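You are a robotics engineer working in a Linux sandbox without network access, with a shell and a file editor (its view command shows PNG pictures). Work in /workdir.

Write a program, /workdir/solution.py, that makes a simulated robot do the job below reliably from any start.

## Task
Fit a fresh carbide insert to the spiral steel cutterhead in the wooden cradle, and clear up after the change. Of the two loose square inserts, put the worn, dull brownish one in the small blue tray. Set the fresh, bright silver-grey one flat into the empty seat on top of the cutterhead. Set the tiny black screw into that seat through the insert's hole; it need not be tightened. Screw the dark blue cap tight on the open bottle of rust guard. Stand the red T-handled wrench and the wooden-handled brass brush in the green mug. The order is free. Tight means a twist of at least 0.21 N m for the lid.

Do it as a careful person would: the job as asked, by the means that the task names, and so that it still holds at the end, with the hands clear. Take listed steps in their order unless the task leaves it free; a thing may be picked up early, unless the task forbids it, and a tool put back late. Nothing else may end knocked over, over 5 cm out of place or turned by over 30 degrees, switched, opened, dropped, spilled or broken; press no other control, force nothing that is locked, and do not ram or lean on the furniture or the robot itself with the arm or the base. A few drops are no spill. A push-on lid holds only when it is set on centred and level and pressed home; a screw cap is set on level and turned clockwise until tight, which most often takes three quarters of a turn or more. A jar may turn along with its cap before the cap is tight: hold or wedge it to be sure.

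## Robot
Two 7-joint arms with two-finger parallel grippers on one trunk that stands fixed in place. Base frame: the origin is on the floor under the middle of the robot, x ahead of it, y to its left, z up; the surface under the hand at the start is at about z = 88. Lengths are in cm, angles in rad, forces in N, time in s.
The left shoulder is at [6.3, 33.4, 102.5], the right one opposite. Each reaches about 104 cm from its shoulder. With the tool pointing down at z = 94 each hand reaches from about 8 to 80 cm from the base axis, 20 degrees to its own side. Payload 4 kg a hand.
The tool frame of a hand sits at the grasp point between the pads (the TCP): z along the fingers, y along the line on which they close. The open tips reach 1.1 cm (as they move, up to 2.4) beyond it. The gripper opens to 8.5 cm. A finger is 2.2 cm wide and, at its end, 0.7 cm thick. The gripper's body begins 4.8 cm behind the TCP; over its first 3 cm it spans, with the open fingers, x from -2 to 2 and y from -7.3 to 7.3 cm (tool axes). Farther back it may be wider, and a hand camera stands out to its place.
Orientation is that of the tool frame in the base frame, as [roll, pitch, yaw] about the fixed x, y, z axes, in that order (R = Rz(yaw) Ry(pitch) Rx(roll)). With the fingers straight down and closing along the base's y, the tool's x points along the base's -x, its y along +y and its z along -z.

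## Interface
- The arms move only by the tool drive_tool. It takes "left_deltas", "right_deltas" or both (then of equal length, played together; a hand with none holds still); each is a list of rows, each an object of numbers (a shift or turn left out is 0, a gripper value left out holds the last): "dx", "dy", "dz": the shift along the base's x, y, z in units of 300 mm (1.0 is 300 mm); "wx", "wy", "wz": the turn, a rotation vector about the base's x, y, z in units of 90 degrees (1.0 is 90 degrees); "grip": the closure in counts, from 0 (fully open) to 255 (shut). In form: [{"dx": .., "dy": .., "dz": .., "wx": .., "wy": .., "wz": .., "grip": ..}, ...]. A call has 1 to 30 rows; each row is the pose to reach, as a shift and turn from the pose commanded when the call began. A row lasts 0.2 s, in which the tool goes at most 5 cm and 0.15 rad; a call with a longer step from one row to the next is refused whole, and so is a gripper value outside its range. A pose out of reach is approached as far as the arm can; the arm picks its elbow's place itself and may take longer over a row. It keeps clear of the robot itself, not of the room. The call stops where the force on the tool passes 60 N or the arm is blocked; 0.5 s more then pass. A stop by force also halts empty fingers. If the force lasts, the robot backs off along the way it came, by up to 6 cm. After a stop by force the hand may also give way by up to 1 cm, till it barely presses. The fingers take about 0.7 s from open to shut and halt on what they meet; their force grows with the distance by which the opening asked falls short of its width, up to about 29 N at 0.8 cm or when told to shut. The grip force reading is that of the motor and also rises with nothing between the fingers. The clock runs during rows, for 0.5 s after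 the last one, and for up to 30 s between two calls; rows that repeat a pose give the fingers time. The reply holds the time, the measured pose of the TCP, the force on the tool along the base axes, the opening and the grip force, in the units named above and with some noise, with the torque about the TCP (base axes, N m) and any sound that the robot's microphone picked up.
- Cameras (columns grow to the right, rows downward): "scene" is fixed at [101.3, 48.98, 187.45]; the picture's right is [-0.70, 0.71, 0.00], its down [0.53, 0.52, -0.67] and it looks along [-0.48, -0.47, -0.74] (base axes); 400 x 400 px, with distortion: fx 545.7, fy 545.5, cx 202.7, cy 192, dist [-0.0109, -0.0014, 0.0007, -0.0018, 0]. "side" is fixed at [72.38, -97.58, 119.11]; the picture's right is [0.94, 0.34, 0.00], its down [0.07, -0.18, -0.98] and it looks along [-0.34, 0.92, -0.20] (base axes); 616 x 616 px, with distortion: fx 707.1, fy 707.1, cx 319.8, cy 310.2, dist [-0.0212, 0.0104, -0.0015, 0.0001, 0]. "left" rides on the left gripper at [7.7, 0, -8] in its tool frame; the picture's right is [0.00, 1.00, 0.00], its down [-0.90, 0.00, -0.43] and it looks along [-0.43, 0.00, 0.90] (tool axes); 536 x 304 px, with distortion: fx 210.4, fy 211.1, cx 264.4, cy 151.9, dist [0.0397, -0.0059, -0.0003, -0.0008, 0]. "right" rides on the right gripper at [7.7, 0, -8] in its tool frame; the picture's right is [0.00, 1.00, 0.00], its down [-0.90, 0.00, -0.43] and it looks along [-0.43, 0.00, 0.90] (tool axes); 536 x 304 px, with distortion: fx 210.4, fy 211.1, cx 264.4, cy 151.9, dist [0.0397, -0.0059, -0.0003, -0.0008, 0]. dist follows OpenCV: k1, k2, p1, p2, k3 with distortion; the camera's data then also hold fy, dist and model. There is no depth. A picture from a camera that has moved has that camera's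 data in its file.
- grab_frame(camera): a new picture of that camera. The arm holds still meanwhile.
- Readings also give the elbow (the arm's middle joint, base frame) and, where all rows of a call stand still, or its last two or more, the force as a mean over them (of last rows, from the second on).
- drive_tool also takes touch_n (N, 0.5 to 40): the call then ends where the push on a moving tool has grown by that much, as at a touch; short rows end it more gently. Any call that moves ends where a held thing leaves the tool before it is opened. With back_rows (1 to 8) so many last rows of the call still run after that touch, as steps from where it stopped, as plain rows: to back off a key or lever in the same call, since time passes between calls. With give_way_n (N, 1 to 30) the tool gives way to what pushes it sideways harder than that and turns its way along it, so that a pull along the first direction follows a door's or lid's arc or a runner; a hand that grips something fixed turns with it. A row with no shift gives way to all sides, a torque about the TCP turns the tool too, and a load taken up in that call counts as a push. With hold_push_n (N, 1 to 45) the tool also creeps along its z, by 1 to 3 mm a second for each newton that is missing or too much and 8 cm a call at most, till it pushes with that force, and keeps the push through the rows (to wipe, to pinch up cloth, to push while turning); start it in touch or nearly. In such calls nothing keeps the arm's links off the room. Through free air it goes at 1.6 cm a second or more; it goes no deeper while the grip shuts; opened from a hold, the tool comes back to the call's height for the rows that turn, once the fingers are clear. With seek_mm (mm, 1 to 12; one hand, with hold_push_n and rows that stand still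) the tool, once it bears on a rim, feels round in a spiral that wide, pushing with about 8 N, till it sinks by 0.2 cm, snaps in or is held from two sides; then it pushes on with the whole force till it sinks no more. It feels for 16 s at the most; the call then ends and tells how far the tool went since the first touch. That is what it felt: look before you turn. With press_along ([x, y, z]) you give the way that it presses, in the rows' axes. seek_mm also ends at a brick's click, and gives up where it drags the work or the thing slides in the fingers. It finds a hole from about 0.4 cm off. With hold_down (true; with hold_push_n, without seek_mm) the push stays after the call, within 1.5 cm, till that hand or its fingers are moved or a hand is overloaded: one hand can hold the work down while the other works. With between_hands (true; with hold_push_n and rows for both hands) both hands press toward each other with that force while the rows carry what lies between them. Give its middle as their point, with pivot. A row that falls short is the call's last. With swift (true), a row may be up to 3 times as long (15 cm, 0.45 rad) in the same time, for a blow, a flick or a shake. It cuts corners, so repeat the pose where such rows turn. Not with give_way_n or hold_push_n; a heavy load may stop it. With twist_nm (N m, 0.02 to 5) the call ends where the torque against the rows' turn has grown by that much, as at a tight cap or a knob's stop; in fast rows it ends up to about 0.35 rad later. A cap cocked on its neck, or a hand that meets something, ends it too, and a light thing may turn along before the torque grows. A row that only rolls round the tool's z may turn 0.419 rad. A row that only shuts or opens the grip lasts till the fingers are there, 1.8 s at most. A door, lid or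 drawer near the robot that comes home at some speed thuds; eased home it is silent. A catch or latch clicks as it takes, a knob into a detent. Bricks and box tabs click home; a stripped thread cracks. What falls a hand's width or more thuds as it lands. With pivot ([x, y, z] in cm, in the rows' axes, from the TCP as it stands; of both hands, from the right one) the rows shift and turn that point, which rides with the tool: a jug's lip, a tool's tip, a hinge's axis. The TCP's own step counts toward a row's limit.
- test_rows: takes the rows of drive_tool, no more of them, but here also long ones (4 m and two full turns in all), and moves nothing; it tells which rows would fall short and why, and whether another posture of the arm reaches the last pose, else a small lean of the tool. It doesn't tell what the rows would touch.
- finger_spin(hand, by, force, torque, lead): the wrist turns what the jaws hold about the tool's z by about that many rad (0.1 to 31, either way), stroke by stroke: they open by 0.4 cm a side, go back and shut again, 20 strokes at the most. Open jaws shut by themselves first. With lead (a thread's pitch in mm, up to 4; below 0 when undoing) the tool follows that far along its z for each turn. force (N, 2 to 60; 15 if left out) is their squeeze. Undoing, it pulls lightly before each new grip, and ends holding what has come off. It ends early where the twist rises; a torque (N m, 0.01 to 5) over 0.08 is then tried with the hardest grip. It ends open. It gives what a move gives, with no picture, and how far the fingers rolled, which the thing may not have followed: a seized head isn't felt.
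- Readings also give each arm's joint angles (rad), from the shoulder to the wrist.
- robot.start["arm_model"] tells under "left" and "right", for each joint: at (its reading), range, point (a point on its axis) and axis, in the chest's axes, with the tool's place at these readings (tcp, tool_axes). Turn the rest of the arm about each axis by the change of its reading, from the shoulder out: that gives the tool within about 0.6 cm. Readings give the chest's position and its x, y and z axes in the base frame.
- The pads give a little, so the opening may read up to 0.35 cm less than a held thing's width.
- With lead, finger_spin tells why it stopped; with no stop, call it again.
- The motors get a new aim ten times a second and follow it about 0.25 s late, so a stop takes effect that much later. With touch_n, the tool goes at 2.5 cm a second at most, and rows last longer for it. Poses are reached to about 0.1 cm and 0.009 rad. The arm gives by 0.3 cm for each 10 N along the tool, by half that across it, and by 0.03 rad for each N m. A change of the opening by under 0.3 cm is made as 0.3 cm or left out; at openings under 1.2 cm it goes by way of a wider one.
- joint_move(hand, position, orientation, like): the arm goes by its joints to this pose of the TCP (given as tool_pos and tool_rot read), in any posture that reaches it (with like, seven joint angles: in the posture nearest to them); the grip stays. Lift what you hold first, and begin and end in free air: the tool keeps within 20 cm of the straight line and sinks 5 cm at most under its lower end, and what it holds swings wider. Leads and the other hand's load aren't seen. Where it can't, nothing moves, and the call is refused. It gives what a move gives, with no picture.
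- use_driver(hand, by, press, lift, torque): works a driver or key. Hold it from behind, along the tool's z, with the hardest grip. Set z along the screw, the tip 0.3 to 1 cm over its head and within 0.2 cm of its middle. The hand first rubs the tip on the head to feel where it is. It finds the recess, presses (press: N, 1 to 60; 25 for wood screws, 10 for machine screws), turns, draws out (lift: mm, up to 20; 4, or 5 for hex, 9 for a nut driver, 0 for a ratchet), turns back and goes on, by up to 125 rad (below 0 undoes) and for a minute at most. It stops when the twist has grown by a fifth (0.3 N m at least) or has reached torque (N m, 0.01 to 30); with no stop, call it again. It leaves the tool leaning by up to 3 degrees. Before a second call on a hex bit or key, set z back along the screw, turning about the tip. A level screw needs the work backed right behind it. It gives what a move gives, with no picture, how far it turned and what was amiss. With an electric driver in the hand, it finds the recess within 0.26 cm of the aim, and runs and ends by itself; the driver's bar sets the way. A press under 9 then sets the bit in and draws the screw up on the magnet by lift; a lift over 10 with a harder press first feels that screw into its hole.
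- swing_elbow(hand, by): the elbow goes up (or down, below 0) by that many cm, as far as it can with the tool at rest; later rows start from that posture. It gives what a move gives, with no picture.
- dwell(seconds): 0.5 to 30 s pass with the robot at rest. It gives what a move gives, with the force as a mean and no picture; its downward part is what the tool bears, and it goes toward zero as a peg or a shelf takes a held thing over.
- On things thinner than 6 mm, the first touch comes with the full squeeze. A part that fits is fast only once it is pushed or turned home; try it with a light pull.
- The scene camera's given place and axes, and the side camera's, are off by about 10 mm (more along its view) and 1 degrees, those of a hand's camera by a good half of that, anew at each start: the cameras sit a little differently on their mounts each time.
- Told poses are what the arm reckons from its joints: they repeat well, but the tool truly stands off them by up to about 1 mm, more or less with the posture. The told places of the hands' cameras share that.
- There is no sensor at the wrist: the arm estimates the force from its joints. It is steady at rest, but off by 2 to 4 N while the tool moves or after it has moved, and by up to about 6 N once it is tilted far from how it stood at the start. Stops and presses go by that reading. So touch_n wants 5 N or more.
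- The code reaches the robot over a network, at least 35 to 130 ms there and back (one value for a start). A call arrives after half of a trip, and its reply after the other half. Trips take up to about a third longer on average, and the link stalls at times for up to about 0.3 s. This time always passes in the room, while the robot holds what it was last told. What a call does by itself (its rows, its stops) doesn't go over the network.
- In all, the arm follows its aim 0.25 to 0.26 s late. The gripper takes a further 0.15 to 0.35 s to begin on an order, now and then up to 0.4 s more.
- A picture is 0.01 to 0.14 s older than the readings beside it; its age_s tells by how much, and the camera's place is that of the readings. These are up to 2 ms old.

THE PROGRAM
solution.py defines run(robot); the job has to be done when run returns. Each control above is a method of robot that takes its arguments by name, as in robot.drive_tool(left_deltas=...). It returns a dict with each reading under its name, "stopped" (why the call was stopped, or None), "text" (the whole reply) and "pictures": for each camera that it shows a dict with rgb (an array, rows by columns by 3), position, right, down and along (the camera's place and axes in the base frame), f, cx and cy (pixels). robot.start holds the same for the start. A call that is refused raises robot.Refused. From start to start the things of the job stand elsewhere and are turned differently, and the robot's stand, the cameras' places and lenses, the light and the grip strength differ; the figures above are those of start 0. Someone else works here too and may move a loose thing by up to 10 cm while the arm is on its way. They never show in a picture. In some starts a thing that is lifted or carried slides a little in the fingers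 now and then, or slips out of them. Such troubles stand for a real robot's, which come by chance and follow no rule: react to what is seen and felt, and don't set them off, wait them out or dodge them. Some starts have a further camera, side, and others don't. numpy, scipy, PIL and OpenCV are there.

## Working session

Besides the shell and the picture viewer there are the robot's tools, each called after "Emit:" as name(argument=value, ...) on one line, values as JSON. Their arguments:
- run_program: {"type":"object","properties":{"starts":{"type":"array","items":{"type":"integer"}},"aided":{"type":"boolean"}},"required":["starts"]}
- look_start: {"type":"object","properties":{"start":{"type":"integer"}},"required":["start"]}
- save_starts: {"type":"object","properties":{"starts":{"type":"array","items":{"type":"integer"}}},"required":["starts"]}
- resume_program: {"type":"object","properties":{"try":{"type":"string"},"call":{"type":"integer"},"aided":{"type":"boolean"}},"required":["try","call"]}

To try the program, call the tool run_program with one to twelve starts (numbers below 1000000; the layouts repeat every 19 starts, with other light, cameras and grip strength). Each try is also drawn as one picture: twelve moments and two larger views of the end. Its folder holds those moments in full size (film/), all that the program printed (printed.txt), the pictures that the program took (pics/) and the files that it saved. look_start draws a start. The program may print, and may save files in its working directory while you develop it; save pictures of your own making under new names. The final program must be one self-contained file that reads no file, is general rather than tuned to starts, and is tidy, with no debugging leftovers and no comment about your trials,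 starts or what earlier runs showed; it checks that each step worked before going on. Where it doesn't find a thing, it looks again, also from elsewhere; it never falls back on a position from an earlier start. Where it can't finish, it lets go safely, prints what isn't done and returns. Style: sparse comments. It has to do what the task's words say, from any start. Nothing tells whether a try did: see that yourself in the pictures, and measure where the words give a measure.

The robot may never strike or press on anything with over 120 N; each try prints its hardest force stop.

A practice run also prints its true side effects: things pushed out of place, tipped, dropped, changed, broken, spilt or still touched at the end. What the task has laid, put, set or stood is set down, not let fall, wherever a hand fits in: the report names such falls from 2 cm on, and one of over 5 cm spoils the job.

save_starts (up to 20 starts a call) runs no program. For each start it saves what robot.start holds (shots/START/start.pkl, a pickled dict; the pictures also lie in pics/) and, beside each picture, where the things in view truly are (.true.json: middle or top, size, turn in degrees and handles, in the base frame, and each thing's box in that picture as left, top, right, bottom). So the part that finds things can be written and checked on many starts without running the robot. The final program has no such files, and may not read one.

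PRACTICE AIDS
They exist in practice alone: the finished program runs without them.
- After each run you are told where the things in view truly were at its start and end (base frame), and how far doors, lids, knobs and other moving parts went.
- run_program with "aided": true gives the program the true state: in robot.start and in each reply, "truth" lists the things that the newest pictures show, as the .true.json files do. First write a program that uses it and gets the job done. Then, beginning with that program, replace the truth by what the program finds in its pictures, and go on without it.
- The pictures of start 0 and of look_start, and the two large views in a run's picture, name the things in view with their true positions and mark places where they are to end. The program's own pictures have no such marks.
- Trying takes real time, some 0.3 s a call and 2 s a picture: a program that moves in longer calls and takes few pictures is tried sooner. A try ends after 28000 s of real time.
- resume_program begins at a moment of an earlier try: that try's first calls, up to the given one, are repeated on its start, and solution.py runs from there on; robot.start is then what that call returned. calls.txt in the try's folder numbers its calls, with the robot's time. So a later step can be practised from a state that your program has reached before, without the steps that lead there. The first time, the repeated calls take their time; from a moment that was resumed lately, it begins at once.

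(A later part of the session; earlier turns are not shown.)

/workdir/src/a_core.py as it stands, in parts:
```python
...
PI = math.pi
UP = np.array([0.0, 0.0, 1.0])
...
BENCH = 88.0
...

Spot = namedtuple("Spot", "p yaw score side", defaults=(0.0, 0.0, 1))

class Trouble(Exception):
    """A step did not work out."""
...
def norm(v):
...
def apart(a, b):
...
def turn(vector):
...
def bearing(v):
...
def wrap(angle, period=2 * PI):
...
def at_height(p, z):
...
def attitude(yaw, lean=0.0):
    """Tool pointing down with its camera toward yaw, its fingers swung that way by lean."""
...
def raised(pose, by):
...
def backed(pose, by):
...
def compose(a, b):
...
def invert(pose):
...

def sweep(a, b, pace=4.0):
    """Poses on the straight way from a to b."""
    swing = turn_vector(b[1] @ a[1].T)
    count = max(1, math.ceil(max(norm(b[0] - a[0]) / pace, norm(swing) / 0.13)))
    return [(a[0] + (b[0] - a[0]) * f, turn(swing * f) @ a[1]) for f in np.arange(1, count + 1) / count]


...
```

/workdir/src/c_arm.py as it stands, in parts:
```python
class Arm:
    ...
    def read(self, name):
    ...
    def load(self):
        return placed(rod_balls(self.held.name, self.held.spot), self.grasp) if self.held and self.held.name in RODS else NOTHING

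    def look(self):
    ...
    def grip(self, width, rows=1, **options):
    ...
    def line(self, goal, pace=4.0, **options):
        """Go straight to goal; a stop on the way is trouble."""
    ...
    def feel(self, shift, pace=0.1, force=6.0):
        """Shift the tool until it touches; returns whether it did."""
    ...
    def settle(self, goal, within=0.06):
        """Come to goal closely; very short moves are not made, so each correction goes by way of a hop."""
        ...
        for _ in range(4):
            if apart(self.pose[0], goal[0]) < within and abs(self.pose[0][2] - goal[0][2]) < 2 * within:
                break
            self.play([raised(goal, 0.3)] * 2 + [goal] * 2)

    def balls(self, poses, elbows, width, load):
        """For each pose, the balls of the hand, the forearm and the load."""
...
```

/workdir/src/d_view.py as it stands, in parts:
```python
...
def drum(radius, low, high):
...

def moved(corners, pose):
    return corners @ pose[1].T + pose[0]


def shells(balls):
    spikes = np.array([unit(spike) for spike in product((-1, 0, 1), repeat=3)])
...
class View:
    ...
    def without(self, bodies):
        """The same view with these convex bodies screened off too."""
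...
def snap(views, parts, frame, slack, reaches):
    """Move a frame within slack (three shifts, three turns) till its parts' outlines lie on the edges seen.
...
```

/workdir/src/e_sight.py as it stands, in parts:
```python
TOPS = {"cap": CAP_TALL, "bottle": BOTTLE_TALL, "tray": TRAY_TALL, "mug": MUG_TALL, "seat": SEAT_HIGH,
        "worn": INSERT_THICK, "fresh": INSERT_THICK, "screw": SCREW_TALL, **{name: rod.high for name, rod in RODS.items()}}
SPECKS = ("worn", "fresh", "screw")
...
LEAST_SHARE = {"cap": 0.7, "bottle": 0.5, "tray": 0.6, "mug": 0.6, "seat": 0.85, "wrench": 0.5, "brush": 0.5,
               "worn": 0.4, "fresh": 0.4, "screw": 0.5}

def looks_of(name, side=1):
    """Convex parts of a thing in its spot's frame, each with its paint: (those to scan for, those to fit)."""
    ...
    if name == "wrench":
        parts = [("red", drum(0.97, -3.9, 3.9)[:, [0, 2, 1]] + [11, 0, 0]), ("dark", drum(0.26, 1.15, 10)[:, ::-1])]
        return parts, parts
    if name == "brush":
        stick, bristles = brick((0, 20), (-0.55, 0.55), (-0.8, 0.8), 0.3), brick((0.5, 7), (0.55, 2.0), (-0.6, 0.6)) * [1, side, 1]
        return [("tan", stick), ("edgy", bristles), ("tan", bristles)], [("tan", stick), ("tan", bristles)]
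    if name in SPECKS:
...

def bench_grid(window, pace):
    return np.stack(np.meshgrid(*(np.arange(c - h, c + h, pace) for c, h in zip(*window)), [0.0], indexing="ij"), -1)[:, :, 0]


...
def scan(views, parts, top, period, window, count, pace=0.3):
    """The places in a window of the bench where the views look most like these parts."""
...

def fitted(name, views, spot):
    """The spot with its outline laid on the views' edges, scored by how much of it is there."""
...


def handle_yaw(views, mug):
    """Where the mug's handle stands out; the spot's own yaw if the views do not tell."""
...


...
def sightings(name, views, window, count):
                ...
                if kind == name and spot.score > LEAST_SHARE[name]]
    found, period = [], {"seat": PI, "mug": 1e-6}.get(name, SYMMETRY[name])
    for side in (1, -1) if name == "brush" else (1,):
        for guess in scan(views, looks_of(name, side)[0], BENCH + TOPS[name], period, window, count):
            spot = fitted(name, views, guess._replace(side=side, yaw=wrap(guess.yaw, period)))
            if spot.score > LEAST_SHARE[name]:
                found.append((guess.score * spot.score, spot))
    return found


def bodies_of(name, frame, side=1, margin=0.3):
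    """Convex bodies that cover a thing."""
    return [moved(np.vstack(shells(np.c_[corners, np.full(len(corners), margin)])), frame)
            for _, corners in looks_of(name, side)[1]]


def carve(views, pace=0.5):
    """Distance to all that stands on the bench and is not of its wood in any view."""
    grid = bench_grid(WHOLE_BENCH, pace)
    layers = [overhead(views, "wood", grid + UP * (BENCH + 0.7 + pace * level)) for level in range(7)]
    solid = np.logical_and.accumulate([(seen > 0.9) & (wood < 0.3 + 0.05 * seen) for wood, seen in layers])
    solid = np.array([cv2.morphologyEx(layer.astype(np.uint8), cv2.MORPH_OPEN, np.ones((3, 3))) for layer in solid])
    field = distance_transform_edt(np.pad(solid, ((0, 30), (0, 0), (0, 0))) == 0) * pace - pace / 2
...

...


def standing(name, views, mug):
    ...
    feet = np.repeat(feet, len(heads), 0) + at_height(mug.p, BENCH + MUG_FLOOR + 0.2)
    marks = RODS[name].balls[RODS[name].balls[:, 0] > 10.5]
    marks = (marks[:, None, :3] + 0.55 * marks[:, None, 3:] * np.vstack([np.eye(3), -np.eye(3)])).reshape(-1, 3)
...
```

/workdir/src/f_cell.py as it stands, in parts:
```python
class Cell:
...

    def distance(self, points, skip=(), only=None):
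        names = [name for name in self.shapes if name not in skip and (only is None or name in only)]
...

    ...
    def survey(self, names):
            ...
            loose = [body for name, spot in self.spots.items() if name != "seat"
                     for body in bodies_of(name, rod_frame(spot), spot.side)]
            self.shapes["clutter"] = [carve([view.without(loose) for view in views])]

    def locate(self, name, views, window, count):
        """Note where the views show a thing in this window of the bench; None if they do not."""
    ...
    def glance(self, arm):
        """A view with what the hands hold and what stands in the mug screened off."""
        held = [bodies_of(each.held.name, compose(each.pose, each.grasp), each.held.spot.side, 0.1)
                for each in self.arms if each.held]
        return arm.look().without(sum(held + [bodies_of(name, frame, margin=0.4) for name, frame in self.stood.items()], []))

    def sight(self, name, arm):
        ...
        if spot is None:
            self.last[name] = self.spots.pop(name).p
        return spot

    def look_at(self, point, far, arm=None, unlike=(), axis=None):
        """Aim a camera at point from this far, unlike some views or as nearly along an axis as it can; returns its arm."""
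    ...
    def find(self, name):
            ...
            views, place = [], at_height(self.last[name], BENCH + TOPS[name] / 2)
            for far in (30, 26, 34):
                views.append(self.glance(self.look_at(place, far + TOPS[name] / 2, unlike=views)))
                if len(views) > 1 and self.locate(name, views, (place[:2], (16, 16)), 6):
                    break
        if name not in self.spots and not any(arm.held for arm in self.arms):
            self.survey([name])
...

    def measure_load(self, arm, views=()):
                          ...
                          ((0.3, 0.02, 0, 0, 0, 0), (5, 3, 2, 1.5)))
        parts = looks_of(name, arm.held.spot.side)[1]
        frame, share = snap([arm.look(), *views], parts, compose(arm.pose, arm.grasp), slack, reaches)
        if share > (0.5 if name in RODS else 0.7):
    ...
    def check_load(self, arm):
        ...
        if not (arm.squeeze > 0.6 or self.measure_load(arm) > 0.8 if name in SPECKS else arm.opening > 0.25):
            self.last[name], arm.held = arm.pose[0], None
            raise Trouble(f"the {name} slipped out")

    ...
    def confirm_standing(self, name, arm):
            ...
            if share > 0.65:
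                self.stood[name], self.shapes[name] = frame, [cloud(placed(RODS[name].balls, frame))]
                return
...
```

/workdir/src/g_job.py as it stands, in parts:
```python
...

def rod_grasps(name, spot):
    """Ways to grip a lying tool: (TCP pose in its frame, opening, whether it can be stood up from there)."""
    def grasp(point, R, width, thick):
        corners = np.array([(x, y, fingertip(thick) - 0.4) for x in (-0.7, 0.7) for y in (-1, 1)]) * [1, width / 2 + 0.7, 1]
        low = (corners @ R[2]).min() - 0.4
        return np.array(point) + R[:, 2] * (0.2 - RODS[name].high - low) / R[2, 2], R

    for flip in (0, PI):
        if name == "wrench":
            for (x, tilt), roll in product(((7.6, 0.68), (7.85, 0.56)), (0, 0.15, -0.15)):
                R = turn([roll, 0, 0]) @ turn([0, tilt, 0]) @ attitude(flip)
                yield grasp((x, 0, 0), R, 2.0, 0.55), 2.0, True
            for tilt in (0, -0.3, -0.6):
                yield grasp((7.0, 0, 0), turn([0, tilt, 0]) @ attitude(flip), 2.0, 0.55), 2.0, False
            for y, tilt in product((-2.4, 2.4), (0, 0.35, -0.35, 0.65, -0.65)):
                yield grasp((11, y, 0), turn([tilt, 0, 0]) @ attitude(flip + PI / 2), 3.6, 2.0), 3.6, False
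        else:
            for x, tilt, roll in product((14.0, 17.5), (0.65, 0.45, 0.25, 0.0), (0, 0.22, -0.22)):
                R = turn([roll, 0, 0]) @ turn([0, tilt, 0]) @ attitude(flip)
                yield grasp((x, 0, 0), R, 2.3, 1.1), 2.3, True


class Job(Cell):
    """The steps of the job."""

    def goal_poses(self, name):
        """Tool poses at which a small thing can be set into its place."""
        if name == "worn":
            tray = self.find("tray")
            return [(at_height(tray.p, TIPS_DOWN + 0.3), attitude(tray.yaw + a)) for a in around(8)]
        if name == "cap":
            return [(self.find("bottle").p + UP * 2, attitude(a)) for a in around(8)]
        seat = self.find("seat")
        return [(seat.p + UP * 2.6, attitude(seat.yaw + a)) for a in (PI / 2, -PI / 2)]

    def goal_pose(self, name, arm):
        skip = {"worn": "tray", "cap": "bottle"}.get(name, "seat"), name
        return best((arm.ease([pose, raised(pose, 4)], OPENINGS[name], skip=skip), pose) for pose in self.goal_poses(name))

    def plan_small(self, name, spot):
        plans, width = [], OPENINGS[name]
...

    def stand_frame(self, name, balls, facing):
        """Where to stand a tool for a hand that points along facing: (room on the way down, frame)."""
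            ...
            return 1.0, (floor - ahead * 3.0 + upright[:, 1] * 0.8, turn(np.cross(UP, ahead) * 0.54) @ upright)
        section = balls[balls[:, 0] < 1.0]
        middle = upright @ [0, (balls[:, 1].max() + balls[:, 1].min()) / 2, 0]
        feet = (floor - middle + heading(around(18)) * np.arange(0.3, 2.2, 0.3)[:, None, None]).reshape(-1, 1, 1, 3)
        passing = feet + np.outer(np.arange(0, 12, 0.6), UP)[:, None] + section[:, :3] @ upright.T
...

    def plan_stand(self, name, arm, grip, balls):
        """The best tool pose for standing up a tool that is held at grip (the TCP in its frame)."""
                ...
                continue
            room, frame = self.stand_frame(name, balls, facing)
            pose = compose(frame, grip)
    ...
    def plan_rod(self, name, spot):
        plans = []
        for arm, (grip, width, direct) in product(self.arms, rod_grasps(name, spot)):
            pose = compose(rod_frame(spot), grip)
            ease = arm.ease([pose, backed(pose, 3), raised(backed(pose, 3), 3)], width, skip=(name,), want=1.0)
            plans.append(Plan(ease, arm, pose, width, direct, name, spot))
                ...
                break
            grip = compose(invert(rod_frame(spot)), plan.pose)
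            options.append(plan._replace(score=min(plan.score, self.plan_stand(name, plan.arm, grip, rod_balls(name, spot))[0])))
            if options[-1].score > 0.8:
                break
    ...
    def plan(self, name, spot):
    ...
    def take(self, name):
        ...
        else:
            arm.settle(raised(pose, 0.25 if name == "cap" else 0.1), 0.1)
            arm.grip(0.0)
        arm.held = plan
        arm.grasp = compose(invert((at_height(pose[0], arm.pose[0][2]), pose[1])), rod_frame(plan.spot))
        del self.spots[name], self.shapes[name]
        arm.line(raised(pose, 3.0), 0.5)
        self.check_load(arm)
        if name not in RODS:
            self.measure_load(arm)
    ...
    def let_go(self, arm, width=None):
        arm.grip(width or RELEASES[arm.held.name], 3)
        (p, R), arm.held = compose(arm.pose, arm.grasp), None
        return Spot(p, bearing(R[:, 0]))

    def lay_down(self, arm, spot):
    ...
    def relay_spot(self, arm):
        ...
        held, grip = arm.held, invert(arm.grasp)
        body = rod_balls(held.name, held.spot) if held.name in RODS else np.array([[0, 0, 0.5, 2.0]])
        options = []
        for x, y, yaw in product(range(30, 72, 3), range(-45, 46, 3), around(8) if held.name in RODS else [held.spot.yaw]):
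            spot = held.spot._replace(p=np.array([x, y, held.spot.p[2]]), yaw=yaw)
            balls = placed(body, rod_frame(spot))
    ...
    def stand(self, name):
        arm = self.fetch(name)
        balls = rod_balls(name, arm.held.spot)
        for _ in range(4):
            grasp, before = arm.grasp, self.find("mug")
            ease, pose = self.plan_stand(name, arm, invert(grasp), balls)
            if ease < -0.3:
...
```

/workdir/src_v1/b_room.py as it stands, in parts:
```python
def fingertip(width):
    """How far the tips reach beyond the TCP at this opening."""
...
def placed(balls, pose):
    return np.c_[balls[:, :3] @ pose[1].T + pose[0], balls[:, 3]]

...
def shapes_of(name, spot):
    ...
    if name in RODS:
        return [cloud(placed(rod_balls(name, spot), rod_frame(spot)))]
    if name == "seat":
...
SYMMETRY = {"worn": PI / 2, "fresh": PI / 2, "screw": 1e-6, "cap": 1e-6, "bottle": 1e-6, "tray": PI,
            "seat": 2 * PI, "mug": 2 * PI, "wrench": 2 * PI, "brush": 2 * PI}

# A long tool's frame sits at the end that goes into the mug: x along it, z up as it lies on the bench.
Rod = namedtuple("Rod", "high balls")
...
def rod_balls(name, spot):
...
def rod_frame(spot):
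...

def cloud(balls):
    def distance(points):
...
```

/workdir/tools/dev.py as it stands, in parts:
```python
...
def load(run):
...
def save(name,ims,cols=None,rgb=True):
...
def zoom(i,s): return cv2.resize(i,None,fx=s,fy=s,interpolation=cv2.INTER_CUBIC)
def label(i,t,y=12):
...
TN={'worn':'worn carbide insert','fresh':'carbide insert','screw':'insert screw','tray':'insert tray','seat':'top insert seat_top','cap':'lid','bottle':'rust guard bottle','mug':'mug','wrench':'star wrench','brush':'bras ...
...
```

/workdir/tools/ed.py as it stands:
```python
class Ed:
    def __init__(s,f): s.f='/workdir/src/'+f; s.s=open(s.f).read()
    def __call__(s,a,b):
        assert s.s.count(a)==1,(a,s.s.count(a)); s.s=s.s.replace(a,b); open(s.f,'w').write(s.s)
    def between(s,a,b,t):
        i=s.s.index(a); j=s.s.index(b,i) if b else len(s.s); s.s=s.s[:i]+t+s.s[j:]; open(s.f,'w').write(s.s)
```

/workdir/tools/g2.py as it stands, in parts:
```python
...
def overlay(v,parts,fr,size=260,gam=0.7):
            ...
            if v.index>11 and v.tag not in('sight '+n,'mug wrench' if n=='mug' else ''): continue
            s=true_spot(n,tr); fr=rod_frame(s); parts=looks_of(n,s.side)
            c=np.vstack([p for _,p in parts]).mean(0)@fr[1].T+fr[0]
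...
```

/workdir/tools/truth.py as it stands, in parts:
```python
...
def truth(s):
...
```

```bash
cd /workdir/tools; cat > t8.py <<'E'
from dev import *
V,T=load('027_start4')
print(T[TN['seat']],T['brass brush'],[ (k,T[k].get('centre'),T[k].get('size')) for k in T if 'cradle' in k or 'dog' in k])
ims=[label(zoom(v.rgb,1.3),f'{v.index} {v.tag}') for v in V[-4:]]
V,T=load('027_start1')
ims+=[label(zoom(V[i].rgb,1.3),f'{i} {V[i].tag}') for i in (85,88,117,119)]
save('a',ims,2)
E
python3 t8.py
```

```text
{'name': 'top insert seat', 'top': [47.9, 17.0, 95.2], 'size': [1.7, 1.7], 'yaw': -108.0} {'name': 'brass brush', 'centre': [54.7, 18.4, 88.9], 'size': [20.0, 1.8, 2.6], 'yaw': -84.0, 'tilt': 90, 'foot_top_z': [88.0, 89.8]} [('cutterhead cradle', [47.9, 17.0, 90.3], [28.0, 8.4, 4.6]), ('bench dog21,7', [63.4, 21.9, 89.1], [2.5, 2.5, 6.4]), ('bench dog21,2', [64.2, 5.9, 89.1], [2.5, 2.5, 6.4])]
```

View /workdir/view/a.png

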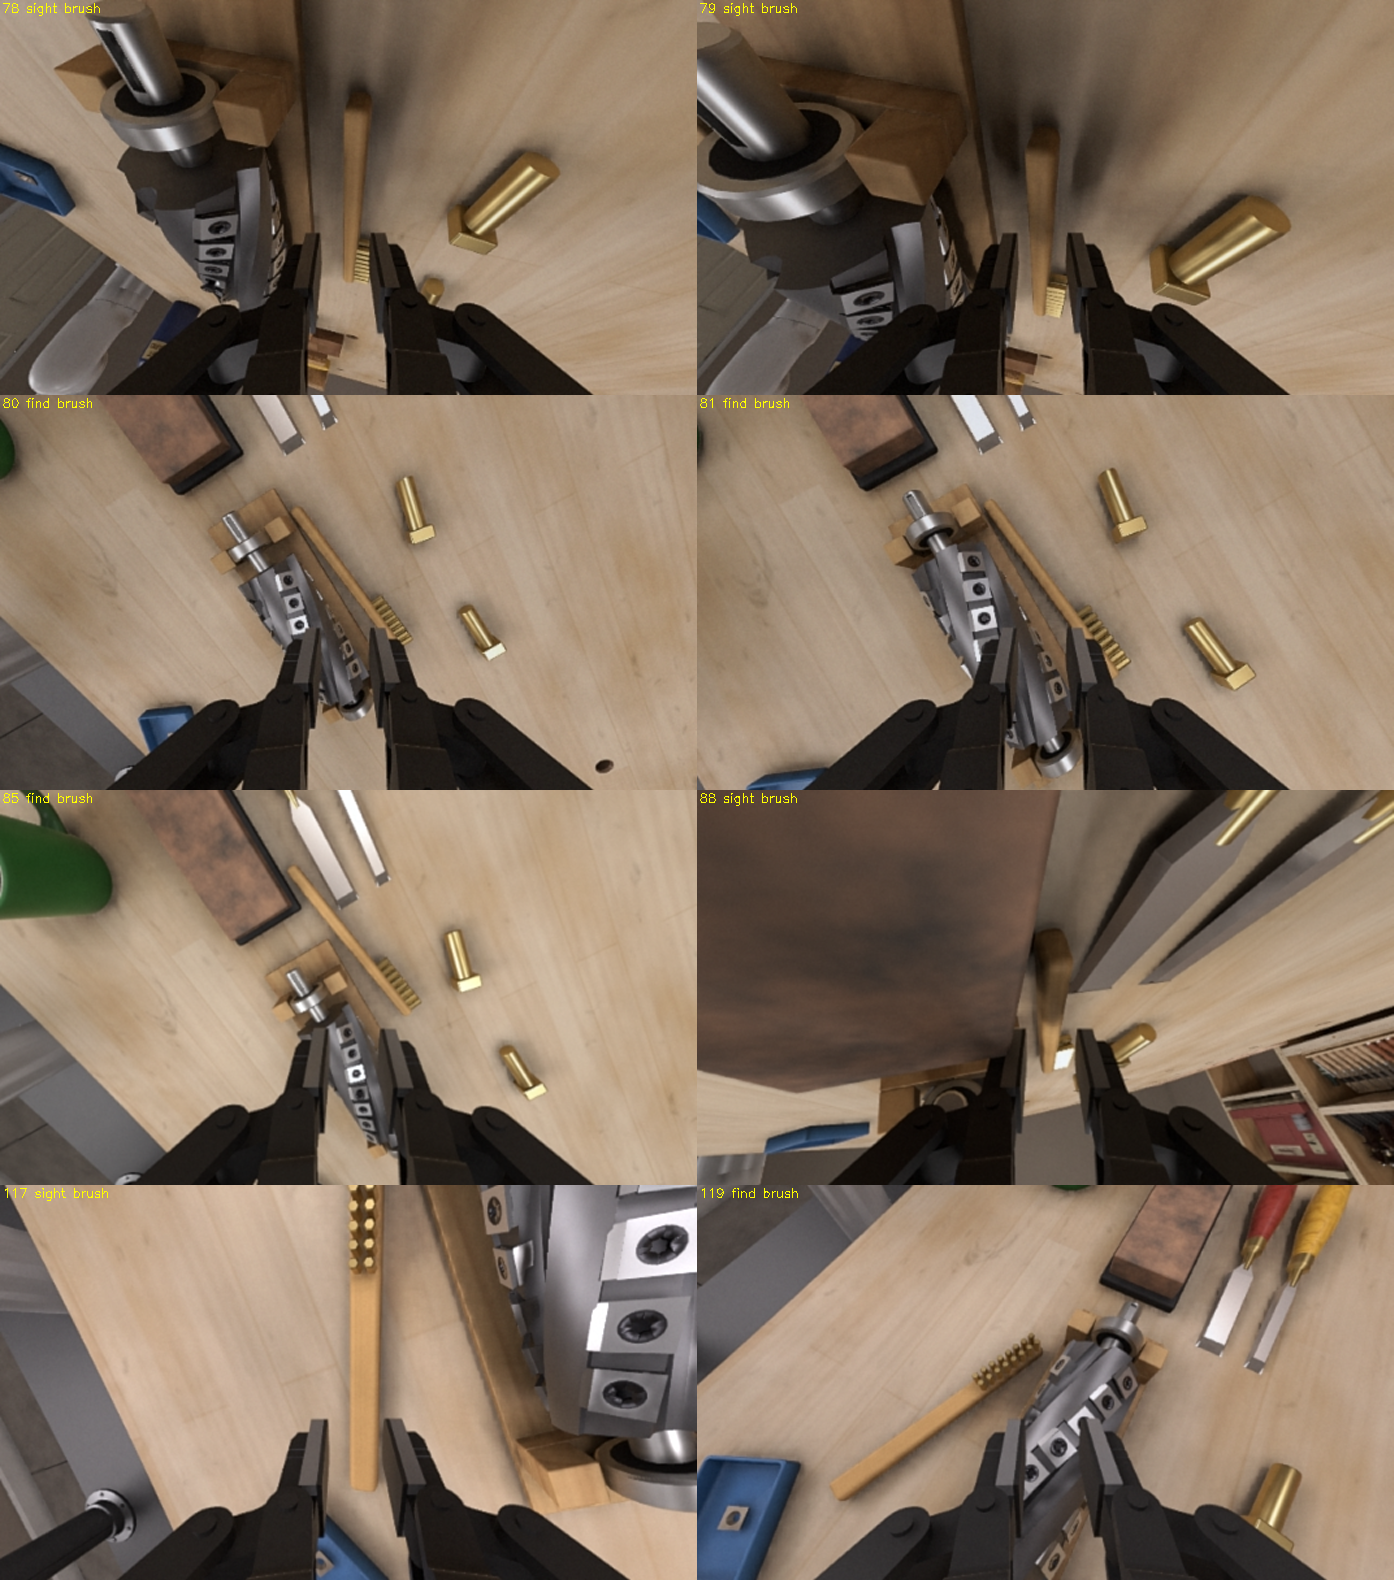

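```bash
cd /workdir/tools; sed -n 276,292p ../runs/027_start1/calls.txt; cat > t8.py <<'E'
from dev import *
for r in ('027_start1','027_start2','027_start5'):
    V,T=load(r)
    print(V[11].truth['star wrench'])
    for v in V:
        if v.tag.endswith('wrench') and 'star wrench' in v.seen: print(v.index,v.tag,v.truth['star wrench'],v.tool[0], np.degrees(np.arccos(-v.tool[1][2,2])))
V,T=load('027_start1')
for i in (87,88): print(V[i].tool[0],V[i].n)
print(T['brass brush'])
E
python3 t8.py | sed "s/'name': 'star wrench', //; s/'size': \[[^]]*\], //"
```

```text
276 555.6 s drive_tool
277 555.7 s grab_frame
278 557.2 s drive_tool
279 557.3 s grab_frame
280 558.6 s drive_tool
281 560.0 s drive_tool
282 561.4 s drive_tool
283 562.9 s drive_tool
284 564.3 s drive_tool
285 565.5 s drive_tool
286 567.6 s drive_tool
287 571.6 s drive_tool
288 575.0 s drive_tool
289 577.1 s joint_move
290 582.4 s drive_tool
291 583.8 s drive_tool
292 586.3 s drive_tool
{'centre': [80.0, -13.2, 88.9], 'yaw': -78.0, 'tilt': 1, 'foot_top_z': [87.8, 90.0]}
73 sight wrench {'centre': [80.0, -13.2, 88.9], 'yaw': -78.0, 'tilt': 1, 'foot_top_z': [87.8, 90.0]} [ 74.88 -13.84  95.68] 39.99252354744575
74 sight wrench {'centre': [80.0, -13.2, 88.9], 'yaw': -78.0, 'tilt': 1, 'foot_top_z': [87.8, 90.0]} [ 75.6  -13.58  92.34] 39.57005579470847
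77 measure_load wrench {'centre': [39.2, 43.2, 106.0], 'yaw': 15.0, 'tilt': 59, 'foot_top_z': [100.3, 111.7]} [ 38.94  43.24 109.7 ] 20.620593057740923
80 measure_load wrench {'centre': [37.7, 44.7, 106.5], 'yaw': 169.0, 'tilt': 54, 'foot_top_z': [100.8, 112.2]} [ 38.05  44.89 110.16] 16.748273280199733
{'centre': [78.1, -0.1, 88.9], 'yaw': 164.0, 'tilt': 1, 'foot_top_z': [87.8, 90.0]}
69 sight wrench {'centre': [78.1, -0.1, 88.9], 'yaw': 164.0, 'tilt': 1, 'foot_top_z': [87.8, 90.0]} [74.17  6.39 95.5 ] 37.41462740128916
70 sight wrench {'centre': [78.1, -0.1, 88.9], 'yaw': 164.0, 'tilt': 1, 'foot_top_z': [87.8, 90.0]} [74.76  6.07 92.21] 37.014725081128816
71 sight wrench {'centre': [69.2, -3.0, 88.9], 'yaw': -180.0, 'tilt': 1, 'foot_top_z': [87.8, 90.0]} [68.95  1.82 95.35] 38.903924333742395
72 sight wrench {'centre': [69.2, -3.0, 88.9], 'yaw': -180.0, 'tilt': 1, 'foot_top_z': [87.8, 90.0]} [69.24  1.12 92.15] 38.78924864488579
75 measure_load wrench {'centre': [32.9, 10.9, 106.0], 'yaw': -31.0, 'tilt': 59, 'foot_top_z': [100.3, 111.7]} [ 32.94  10.96 109.43] 20.225607399427474
{'centre': [72.7, -23.3, 88.9], 'yaw': 159.0, 'tilt': 1, 'foot_top_z': [87.8, 90.0]}
68 sight wrench {'centre': [72.7, -23.3, 88.9], 'yaw': 159.0, 'tilt': 1, 'foot_top_z': [87.8, 90.0]} [ 73.97 -18.55  95.51] 37.586511746578545
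69 sight wrench {'centre': [72.7, -23.3, 88.9], 'yaw': 159.0, 'tilt': 1, 'foot_top_z': [87.8, 90.0]} [ 74.5  -18.79  92.14] 37.47145292845725
70 sight wrench {'centre': [69.5, -24.0, 88.9], 'yaw': 180.0, 'tilt': 1, 'foot_top_z': [87.8, 90.0]} [ 68.32 -19.05  95.65] 39.788157599463354
71 sight wrench {'centre': [69.5, -24.0, 88.9], 'yaw': 180.0, 'tilt': 1, 'foot_top_z': [87.8, 90.0]} [ 69.13 -19.68  92.32] 39.979650910787065
74 measure_load wrench {'centre': [26.9, 32.9, 106.0], 'yaw': -152.0, 'tilt': 59, 'foot_top_z': [100.2, 111.8]} [ 26.8   32.64 109.67] 20.928719644724925
[57.09 31.09 95.74] 277
[57.3  30.25 92.73] 279
{'name': 'brass brush', 'centre': [43.3, 11.1, 89.3], 'yaw': 69.0, 'tilt': 180, 'foot_top_z': [88.0, 90.6]}
```

```bash
cd /workdir/tools; cat > t8.py <<'E'
from g2 import *
ims=[]
for r in ('026_start0','027_start1','027_start2','027_start3','027_start4','027_start5','027_start6'):
    V,T=load(r)
    k=[v.index for v in V if v.tag=='measure_load wrench'][0]
    own=V[k]; 
    other=V[k-1]
    fr=compose(own.tool,own.grasp)
    parts=looks_of('wrench')[1]
    print(r,own.side,other.side,other.tag,np.round(fr[0]+fr[1][:,0]*6-own.truth['star wrench']['centre'],2))
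    ims+=[label(overlay(other,parts,fr,400),r),label(overlay(own,parts,fr,400),r)]
save('a',ims[:12],4)
E
python3 t8.py
```

```text
026_start0 left left sight wrench [ 0.   -0.02 -0.02]
027_start1 left right stand mug [-0.01  0.13  0.08]
027_start2 left right stand mug [0.03 0.05 0.04]
027_start3 right left stand mug [-0.08 -0.05 -0.07]
027_start4 left right stand mug [-0.11  0.08  0.03]
027_start5 right left stand mug [ 0.08 -0.   -0.03]
027_start6 right left stand mug [-0.04 -0.11  0.01]
```

View /workdir/view/a.png

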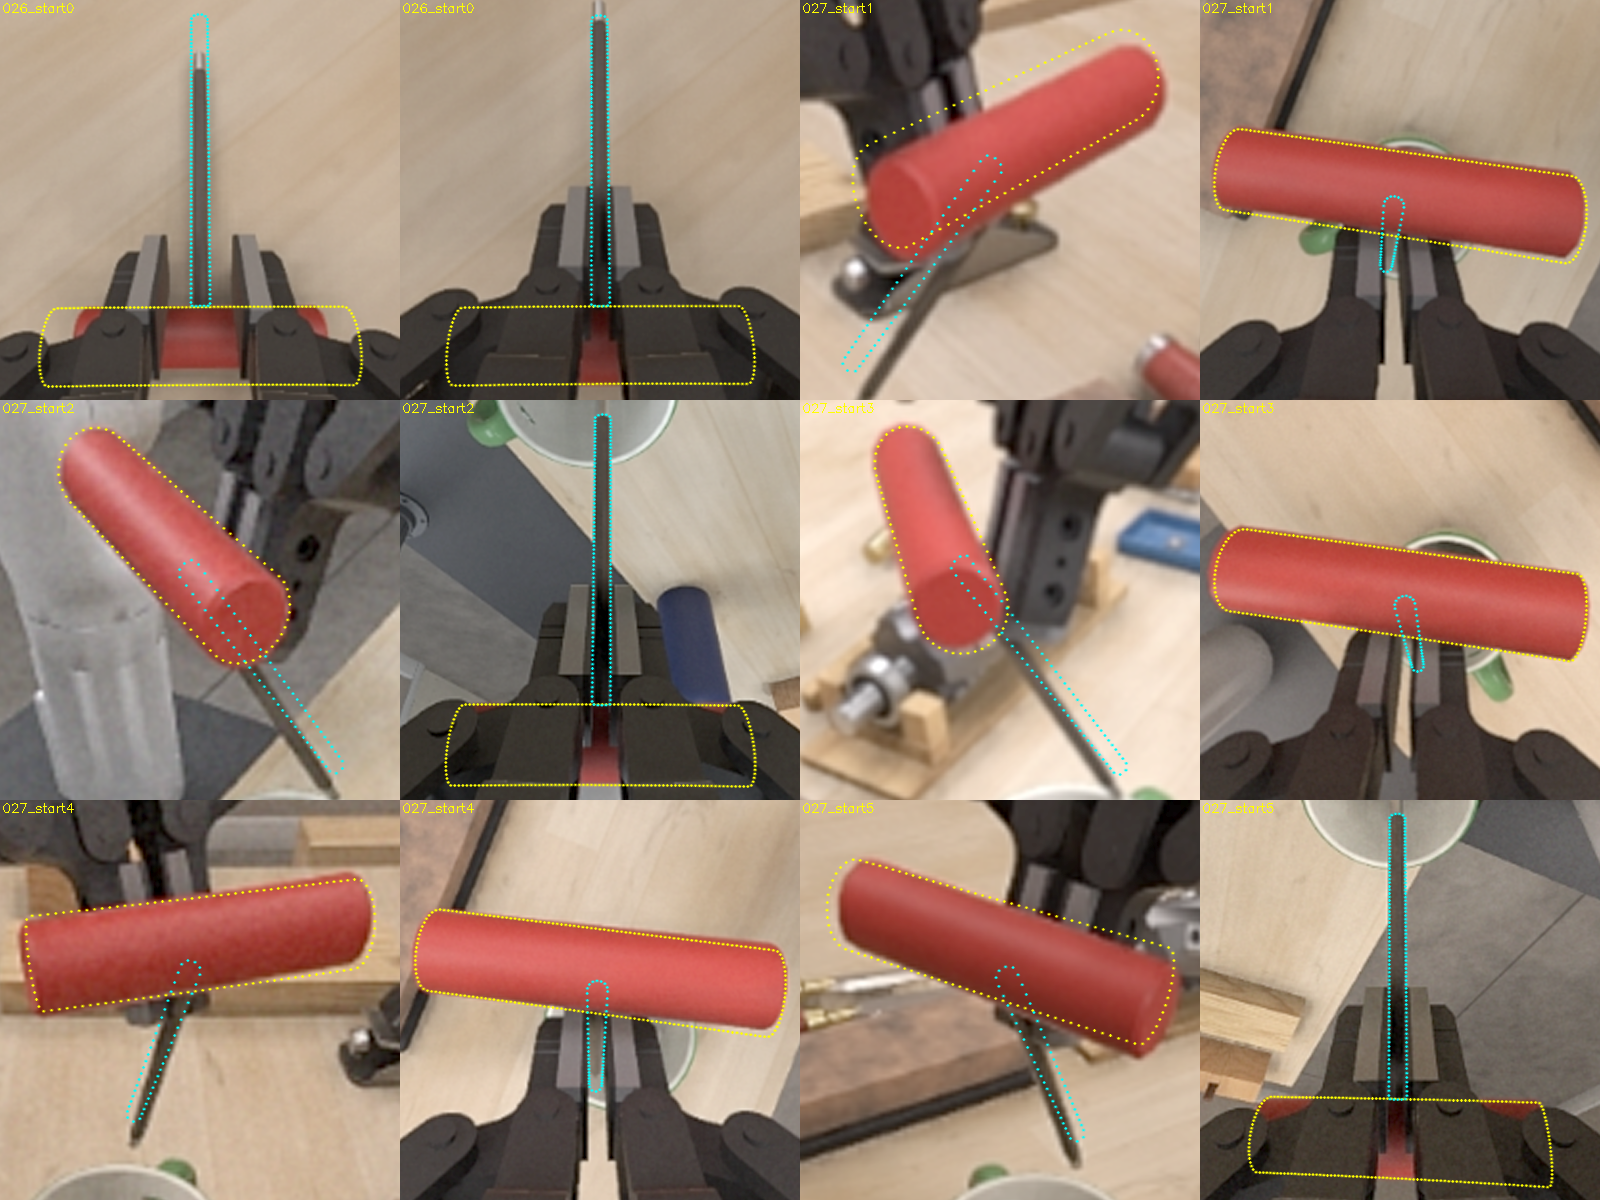

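```bash
cd /workdir; cp -r src src_v2; cd tools; cat > e1.py <<'E'
from ed import Ed
import re
R=Ed('a_core.py')
R('"p yaw score side", defaults=(0.0, 0.0, 1))','"p yaw score pitch roll", defaults=(0.0,) * 4)')
R('''def sweep(a, b, pace=4.0):''','''def moved(points, pose):
    return points @ pose[1].T + pose[0]


def frame_of(spot):
    return spot.p, turn(UP * spot.yaw) @ turn([0, spot.pitch, 0]) @ turn([spot.roll, 0, 0])


def spot_at(frame, score=0.0):
    roll, pitch, yaw = Rotation.from_matrix(frame[1]).as_euler("xyz")
    return Spot(frame[0], yaw, score, pitch, roll)


def sweep(a, b, pace=4.0):''')
R=Ed('b_room.py')
R('np.c_[balls[:, :3] @ pose[1].T + pose[0], balls[:, 3]]','np.c_[moved(balls[:, :3], pose), balls[:, 3]]')
R('cloud(placed(rod_balls(name, spot), rod_frame(spot)))','cloud(placed(RODS[name], frame_of(spot)))')
R.between("# A long tool's frame","def cloud",'''# A long tool's frame sits at the end that goes into the mug, with x along it.
SHAFT_SLOPE = 0.062
RODS = {
    "wrench": np.array([(x, 0, (x - 11) * SHAFT_SLOPE, 0.3) for x in np.arange(0.3, 10, 0.8)]
                       + [(11, y, 0, 1.0) for y in np.arange(-3.2, 3.3, 0.8)]),
    "brush": np.array([(x, 0, z, 0.55) for x in np.arange(0.5, 19.6, 1.0) for z in (-0.35, 0.35)]
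                      + [(x, 1.5, z, 0.55) for x in np.arange(0.6, 7, 1.0) for z in (-0.3, 0.3)]),
}
# The ways in which it can rest on the bench: the height, pitch and roll of that frame.
RESTS = {"wrench": [(0.97, 0.0, 0.0)],
         "brush": [(0.9, 0.0, 0.0), (0.9, 0.0, PI), (0.55, 0.0, PI / 2), (2.85, 0.115, -PI / 2)]}


''')
R=Ed('c_arm.py')
R('placed(rod_balls(self.held.name, self.held.spot), self.grasp)','placed(RODS[self.held.name], self.grasp)')
R('''            if apart(self.pose[0], goal[0]) < within and abs(self.pose[0][2] - goal[0][2]) < 2 * within:
                break''','''            there = apart(self.pose[0], goal[0]) < within and abs(self.pose[0][2] - goal[0][2]) < 2 * within
            if there or norm(self.read("ft_force")) > 9:
                break''')
R=Ed('d_view.py')
R('''def moved(corners, pose):
    return corners @ pose[1].T + pose[0]


''','')
R=Ed('e_sight.py')
R('**{name: rod.high for name, rod in RODS.items()}}','"wrench": 0.97, "brush": 0.9}')
R('def looks_of(name, side=1):','def looks_of(name):')
R('''        parts = [("red", drum(0.97, -3.9, 3.9)[:, [0, 2, 1]] + [11, 0, 0]), ("dark", drum(0.26, 1.15, 10)[:, ::-1])]
''','''        shaft = drum(0.26, -9.85, -1)[:, ::-1] @ turn([0, SHAFT_SLOPE, 0])
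        parts = [("red", drum(0.97, -3.9, 3.9)[:, [0, 2, 1]] + [11, 0, 0]), ("dark", shaft + [11, 0, 0])]
''')
R(' * [1, side, 1]\n','\n')
R('''def bench_grid(window, pace):''','''def lying(parts, spot):
    """Parts pitched and rolled as in a spot."""
    return [(paint, corners @ frame_of(spot._replace(yaw=0.0))[1].T) for paint, corners in parts]


def bench_grid(window, pace):''')
R.between('def fitted(','def handle_yaw','''def fitted(name, views, spot, propped=False):
    """The spot with its outline laid on the views' edges, scored by how much of it is there."""
    reaches = (4, 3, 2, 1.5) if name in ("seat", *SPECKS) else (8, 5, 3, 2, 1.5)
    slack = (1.5, 1.5, 0, 0, 0, 0 if name in ("cap", "bottle", "mug", "screw") else 0.2)
    if propped:
        slack, reaches = (1.5, 1.5, 2.0, 0.3, 0.2, 0.2), (16, 12, *reaches)
    (p, R), share = snap(views, lying(looks_of(name)[1], spot), (spot.p, turn(UP * spot.yaw)), slack, reaches)
    return spot_at((p, R @ frame_of(spot._replace(yaw=0.0))[1]), share)


''')
R.between('    found, period = [], {"seat"','def carve','''    found, period = [], {"seat": PI, "mug": 1e-6}.get(name, SYMMETRY[name])
    for prop in (0.0, 1.2, 3.0, 5.5) if name in RODS and len(views) > 1 else (0.0,):
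        for high, pitch, roll in RESTS.get(name, [(TOPS[name], 0.0, 0.0)]):
            parts = lying(looks_of(name)[0], Spot(np.zeros(3), pitch=pitch, roll=roll))
            for guess in scan(views, parts, BENCH + high + prop, period, window, 3 if prop else count):
                spot = fitted(name, views, guess._replace(yaw=wrap(guess.yaw, period), pitch=pitch, roll=roll), prop > 0)
                if spot.score > LEAST_SHARE[name]:
                    found.append((spot.score - 0.1 * (prop > 0) + 0.2 * guess.score if name in RODS else guess.score * spot.score, spot))
        if any(spot.score > 0.75 for _, spot in found):
            break
    return found


def bodies_of(name, frame, margin=0.3):
    """Convex bodies that cover a thing."""
    return [moved(np.vstack(shells(np.c_[corners, np.full(len(corners), margin)])), frame)
            for _, corners in looks_of(name)[1]]


''')
R('def carve(views, pace=0.5):','def carve(views, known, pace=0.5):')
R('''and is not of its wood in any view."""''','''and is not of its wood in any view, known shapes aside."""''')
R('''    solid = np.array([cv2.morph''','''    solid &= np.min([shape(grid + UP * BENCH) for shape in known], axis=0) > 1.5
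    solid = np.array([cv2.morph''')
R('RODS[name].balls[RODS[name].balls[:, 0] > 10.5]','RODS[name][RODS[name][:, 0] > 10.5]')
R=Ed('f_cell.py')
R('bodies_of(name, rod_frame(spot), spot.side)','bodies_of(name, frame_of(spot))')
R('carve([view.without(loose) for view in views])','carve([view.without(loose) for view in views], self.shapes.get("seat", self.shapes["robot"]))')
R('each.grasp), each.held.spot.side, 0.1)','each.grasp), 0.1)')
R('bodies_of(name, frame, margin=0.4)','bodies_of(name, frame, 0.4)')
R('''        parts = looks_of(name, arm.held.spot.side)[1]
        frame, share = snap([arm.look(), *views], parts,''','''        frame, share = snap([arm.look(), *views], looks_of(name)[1],''')
R('placed(RODS[name].balls, frame)','placed(RODS[name], frame)')
R('''            for far in (30, 26, 34):
                views.append(self.glance(self.look_at(place, far + TOPS[name] / 2, unlike=views)))
                if len(views) > 1 and self.locate(name, views, (place[:2], (16, 16)), 6):
                    break
''','''            window = place[:2], (24, 24) if name in RODS else (16, 16)
            for far in (30, 26, 34):
                views.append(self.glance(self.look_at(place, far + TOPS[name] / 2, unlike=views)))
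                spot = len(views) > 1 and self.locate(name, views, window, 6)
                if spot and spot.score > 0.7:
                    break
''')
R('''            self.last[name] = self.spots.pop(name).p
''','''            self.lose(name, frame_of(known))
''')
R('''            self.last[name], arm.held = arm.pose[0], None
''','''            self.lose(name, compose(arm.pose, arm.grasp))
            arm.held = None
''')
R('''    def distance(self, points''','''    def lose(self, name, frame):
        """Forget a thing's place but for where to look for it first."""
        self.spots.pop(name, None)
        self.last[name] = moved(RODS[name][:, :3].mean(0), frame) if name in RODS else frame[0]

    def distance(self, points''')
R=Ed('g_job.py')
R.between('def rod_grasps','class Job','''def rod_grasps(name, spot):
    """Ways to grip a lying tool: (TCP pose, opening, whether it can be stood up from there)."""
    frame, level = frame_of(spot), frame_of(spot._replace(roll=0.0))[1]

    def grasp(point, R, width, thick, aside=0.0, depth=0.77):
        point, R = moved(np.array(point), frame) + level[:, 1] * aside, level @ R
        corners = np.array([(x, y, fingertip(thick) - 0.4) for x in (-0.7, 0.7) for y in (-1, 1)]) * [1, width / 2 + 0.7, 1]
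        low = point[2] + (corners @ R[2]).min() - 0.4
        return (point + R[:, 2] * (max(BENCH + 0.2, point[2] - depth) - low) / R[2, 2], R), width

    def swung(roll, tilt, flip):
        return turn([roll, 0, 0]) @ turn([0, tilt, 0]) @ attitude(flip)

    for flip in (0, PI):
        if name == "wrench":
            for (x, tilt), roll in product(((7.6, 0.68), (7.85, 0.56)), (0, 0.15, -0.15)):
                yield *grasp((x, 0, 0), swung(roll, tilt, flip), 2.0, 0.55), True
            for x, tilt in product((7.0, 4.0), (0, -0.3, -0.6)):
                yield *grasp((x, 0, 0), swung(0, tilt, flip), 2.0, 0.55), False
            for y, roll in product((-2.4, 2.4), (0, 0.35, -0.35, 0.65, -0.65)):
                yield *grasp((11, y, 0), swung(roll, 0, flip + PI / 2), 3.6, 2.0), False
            continue
        thick = 1.1 + 0.7 * abs(math.sin(spot.roll))
        for x, tilt, roll in product((14.0, 17.5, 11.5, 9.0), (0.65, 0.45, 0.25, 0.0, -0.4), (0, 0.22, -0.22)):
            yield *grasp((x, 0, 0), swung(roll, tilt, flip), thick + 1.2, thick), x > 11 and tilt >= 0
        for tilt, roll in product((0.0, 0.4, -0.4), (0.36, -0.36)):
            if thick > 1.5:
                yield *grasp((3.8, 1.3, 0), swung(roll, tilt, flip), 2.4, 1.2, depth=1.1), False
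            else:
                for x in (9.0, 12.0, 16.0):
                    yield *grasp((x, 0, 0), swung(roll, tilt, flip), 4.0, thick, -2.6 * roll), False


def aligned(grasp):
    """The brush's frame in the hand once the pads have turned its flat sides to them and centred it."""
    p, R = grasp
    R = R @ turn([wrap(math.atan2(R[1, 2], R[1, 1]), PI / 2), 0, 0])
    return p * [1, 0, 1], R


''')
R('def stand_frame(self, name, balls, facing):','def stand_frame(self, name, facing):')
R('''        section = balls[balls[:, 0] < 1.0]
        middle = upright @ [0, (balls[:, 1].max() + balls[:, 1].min()) / 2, 0]
        feet = (floor - middle +''','''        section = RODS[name][RODS[name][:, 0] < 1.0]
        feet = (floor - upright @ section[:, :3].mean(0) * [1, 1, 0] +''')
R('def plan_stand(self, name, arm, grip, balls):','def plan_stand(self, name, arm, grip):')
R('self.stand_frame(name, balls, facing)','self.stand_frame(name, facing)')
R('''        for arm, (grip, width, direct) in product(self.arms, rod_grasps(name, spot)):
            pose = compose(rod_frame(spot), grip)
''','''        for arm, (pose, width, direct) in product(self.arms, rod_grasps(name, spot)):
''')
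R('''            grip = compose(invert(rod_frame(spot)), plan.pose)
            options.append(plan._replace(score=min(plan.score, self.plan_stand(name, plan.arm, grip, rod_balls(name, spot))[0])))
''','''            grip = compose(invert(frame_of(spot)), plan.pose)
            options.append(plan._replace(score=min(plan.score, self.plan_stand(name, plan.arm, grip)[0])))
''')
R('''        else:
            arm.settle(raised(pose, 0.25 if name == "cap" else 0.1), 0.1)
            arm.grip(0.0)
        arm.held = plan
        arm.grasp = compose(invert((at_height(pose[0], arm.pose[0][2]), pose[1])), rod_frame(plan.spot))
        del self.spots[name], self.shapes[name]
        arm.line(raised(pose, 3.0), 0.5)
''','''        else:
            pose = raised(pose, 0.25 if name == "cap" else 0.1)
            if not arm.feel(pose[0] - arm.pose[0], 0.3, 8.0):
                arm.settle(pose, 0.1)
            if norm(arm.pose[0] - pose[0]) > 0.6:
                raise Trouble(f"the fingers do not get round the {name}")
            arm.grip(0.0)
        arm.held = plan
        arm.grasp = compose(invert((at_height(pose[0], arm.pose[0][2]), pose[1])), frame_of(plan.spot))
        if name == "brush":
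            arm.grasp = aligned(arm.grasp)
        del self.spots[name], self.shapes[name]
        arm.line(raised(backed(pose, 1.5), 1.5), 0.5)
''')
R('''        (p, R), arm.held = compose(arm.pose, arm.grasp), None
        return Spot(p, bearing(R[:, 0]))
''','''        arm.held = None
        return spot_at(compose(arm.pose, arm.grasp))
''')
R('''        body = rod_balls(held.name, held.spot) if held.name in RODS else np.array([[0, 0, 0.5, 2.0]])
''','''        body = RODS.get(held.name, np.array([[0, 0, 0.5, 2.0]]))
        high, pitch, roll = min(RESTS.get(held.name, [(TOPS[held.name], 0.0, 0.0)]), key=lambda rest: abs(wrap(rest[2] - held.spot.roll)))
''')
R('held.spot._replace(p=np.array([x, y, held.spot.p[2]]), yaw=yaw)','Spot(np.array([x, y, BENCH + high]), yaw, pitch=pitch, roll=roll)')
R('''        balls = rod_balls(name, arm.held.spot)
''','')
R('self.plan_stand(name, arm, invert(grasp), balls)','self.plan_stand(name, arm, invert(grasp))')
R.s=R.s.replace('rod_frame','frame_of'); open(R.f,'w').write(R.s)
E
python3 e1.py; grep -n "rod_frame\|rod_balls\|\.side\b" ../src/[a-w]*.py | grep -v "self.side\|arm.side"; sed -i 's/rod_frame/frame_of/g; s/looks_of(n,s.side)/looks_of(n)/' g2.py d1.py; cat d1.py; cat ../src/y_truth.py | head -30
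```

```text
from dev import *
names=list(TN); A={n:[] for n in names}; ims=[]
for r in RUNS[int(sys.argv[1])::2]:
    V,T=loadc(r); S=V[:12]; bodies=[]
    for n in names:
        t=time.time(); tr=true_spot(n,V[11].truth); out=ranked(sightings(n,S,WHOLE_BENCH,8))
        if not out: print('  miss',r,n,tr.p); continue
        m,f=out[0]
        if n=='mug': f=f._replace(yaw=handle_yaw(S,f))
        o=[x[0] for x in out if apart(x[1].p,tr.p)>2 or x[1].side!=tr.side]
        A[n].append((m,f.score,apart(f.p,tr.p),abs(np.degrees(wrap(f.yaw-tr.yaw,SYMMETRY[n]))),(o or [0])[0]/m,time.time()-t))
        if A[n][-1][2]>0.45 and n!='wrench' or A[n][-1][3]>8: print('  ',r,n,np.round(A[n][-1],2))
        if n!='seat': bodies+=bodies_of(n,frame_of(f),f.side)
    t=time.time(); D=carve([v.without(bodies) for v in S]); g=bench_grid(WHOLE_BENCH,0.4)
    h=sum((D(g+UP*(BENCH+z))<0.05)*1.0 for z in (0.7,1.7,2.7,3.7))
    tot=sum(sample(v.rgb.astype(np.float32),v.project(g+UP*BENCH))*sample(v.free,v.project(g+UP*BENCH))[...,None] for v in S)/(overhead(S,'wood',g+UP*BENCH)[1][...,None]+1e-3)
    im=tot.copy(); im[h>0]=im[h>0]*0.5+np.array([[0,0,255],[0,255,0],[255,255,0],[255,0,0]])[h[h>0].astype(int)-1]*0.5
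    ims.append(label(im[::-1,::-1].astype(np.uint8),r))
save('c'+sys.argv[1],ims,3)
np.set_printoptions(precision=2)
for n,a in A.items(): a=np.array(a); print(n,'min',a.min(0)[:2],'max',a.max(0)[2:])
# ---- dev overlay: perception by truth
def true_spot(name,T=None):
    T=T or DEV['truth']
    t=T.get(TN[name])
    if name=='mug' and t is None:
        t=T['mug_top']; return Spot(at_height(t['top'],BENCH+MUG_TALL),math.radians(t['yaw']))
    if t is None: return None
    c=np.array(t.get('centre',t.get('top')),float); y=math.radians(t['yaw'])
    if name in('worn','fresh'): return Spot(at_height(c,BENCH+INSERT_THICK) if c[2]<88.2 else c+UP*0.12,y)
    if name=='seat': return Spot(at_height(c+[0.04,0,0],BENCH+SEAT_HIGH),y+PI/2)
    if name=='mug':
        return Spot(at_height(c-heading(y)*1.87,BENCH+MUG_TALL),y)
    if name=='wrench': return Spot(at_height(c+heading(y+PI/2)*6,BENCH+0.97),y-PI/2)
    if name=='brush': return Spot(at_height(c+heading(y)*10-heading(y+PI/2)*0.75,BENCH+0.9),y+PI,0,-1)
    return Spot(at_height(c,t['foot_top_z'][1]),y)
def digest(self,views):
    for n in TN:
        s=true_spot(n)
        if s: self.note(n,s)
    sh=[]
    for k,t in DEV['truth'].items():
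        if k in TN.values() or 'top' in t or 'cutterhead' in k or 'tilt' not in t: continue
        half=np.array(t['size'][:2])/2 if t['tilt']<45 else np.array([3.3,3.3])
        sh.append(block(np.array(t['centre']),math.radians(t['yaw']),half,t['foot_top_z'][1]))
    self.shapes['clutter']=sh
def sight(self,name,arm):
    DEV['tag']='sight '+name; arm.look()
    if TN[name] not in DEV['new']:
        log('   (not in view)',name); self.call('grab_frame',camera='scene')
    return self.note(name,true_spot(name))
```

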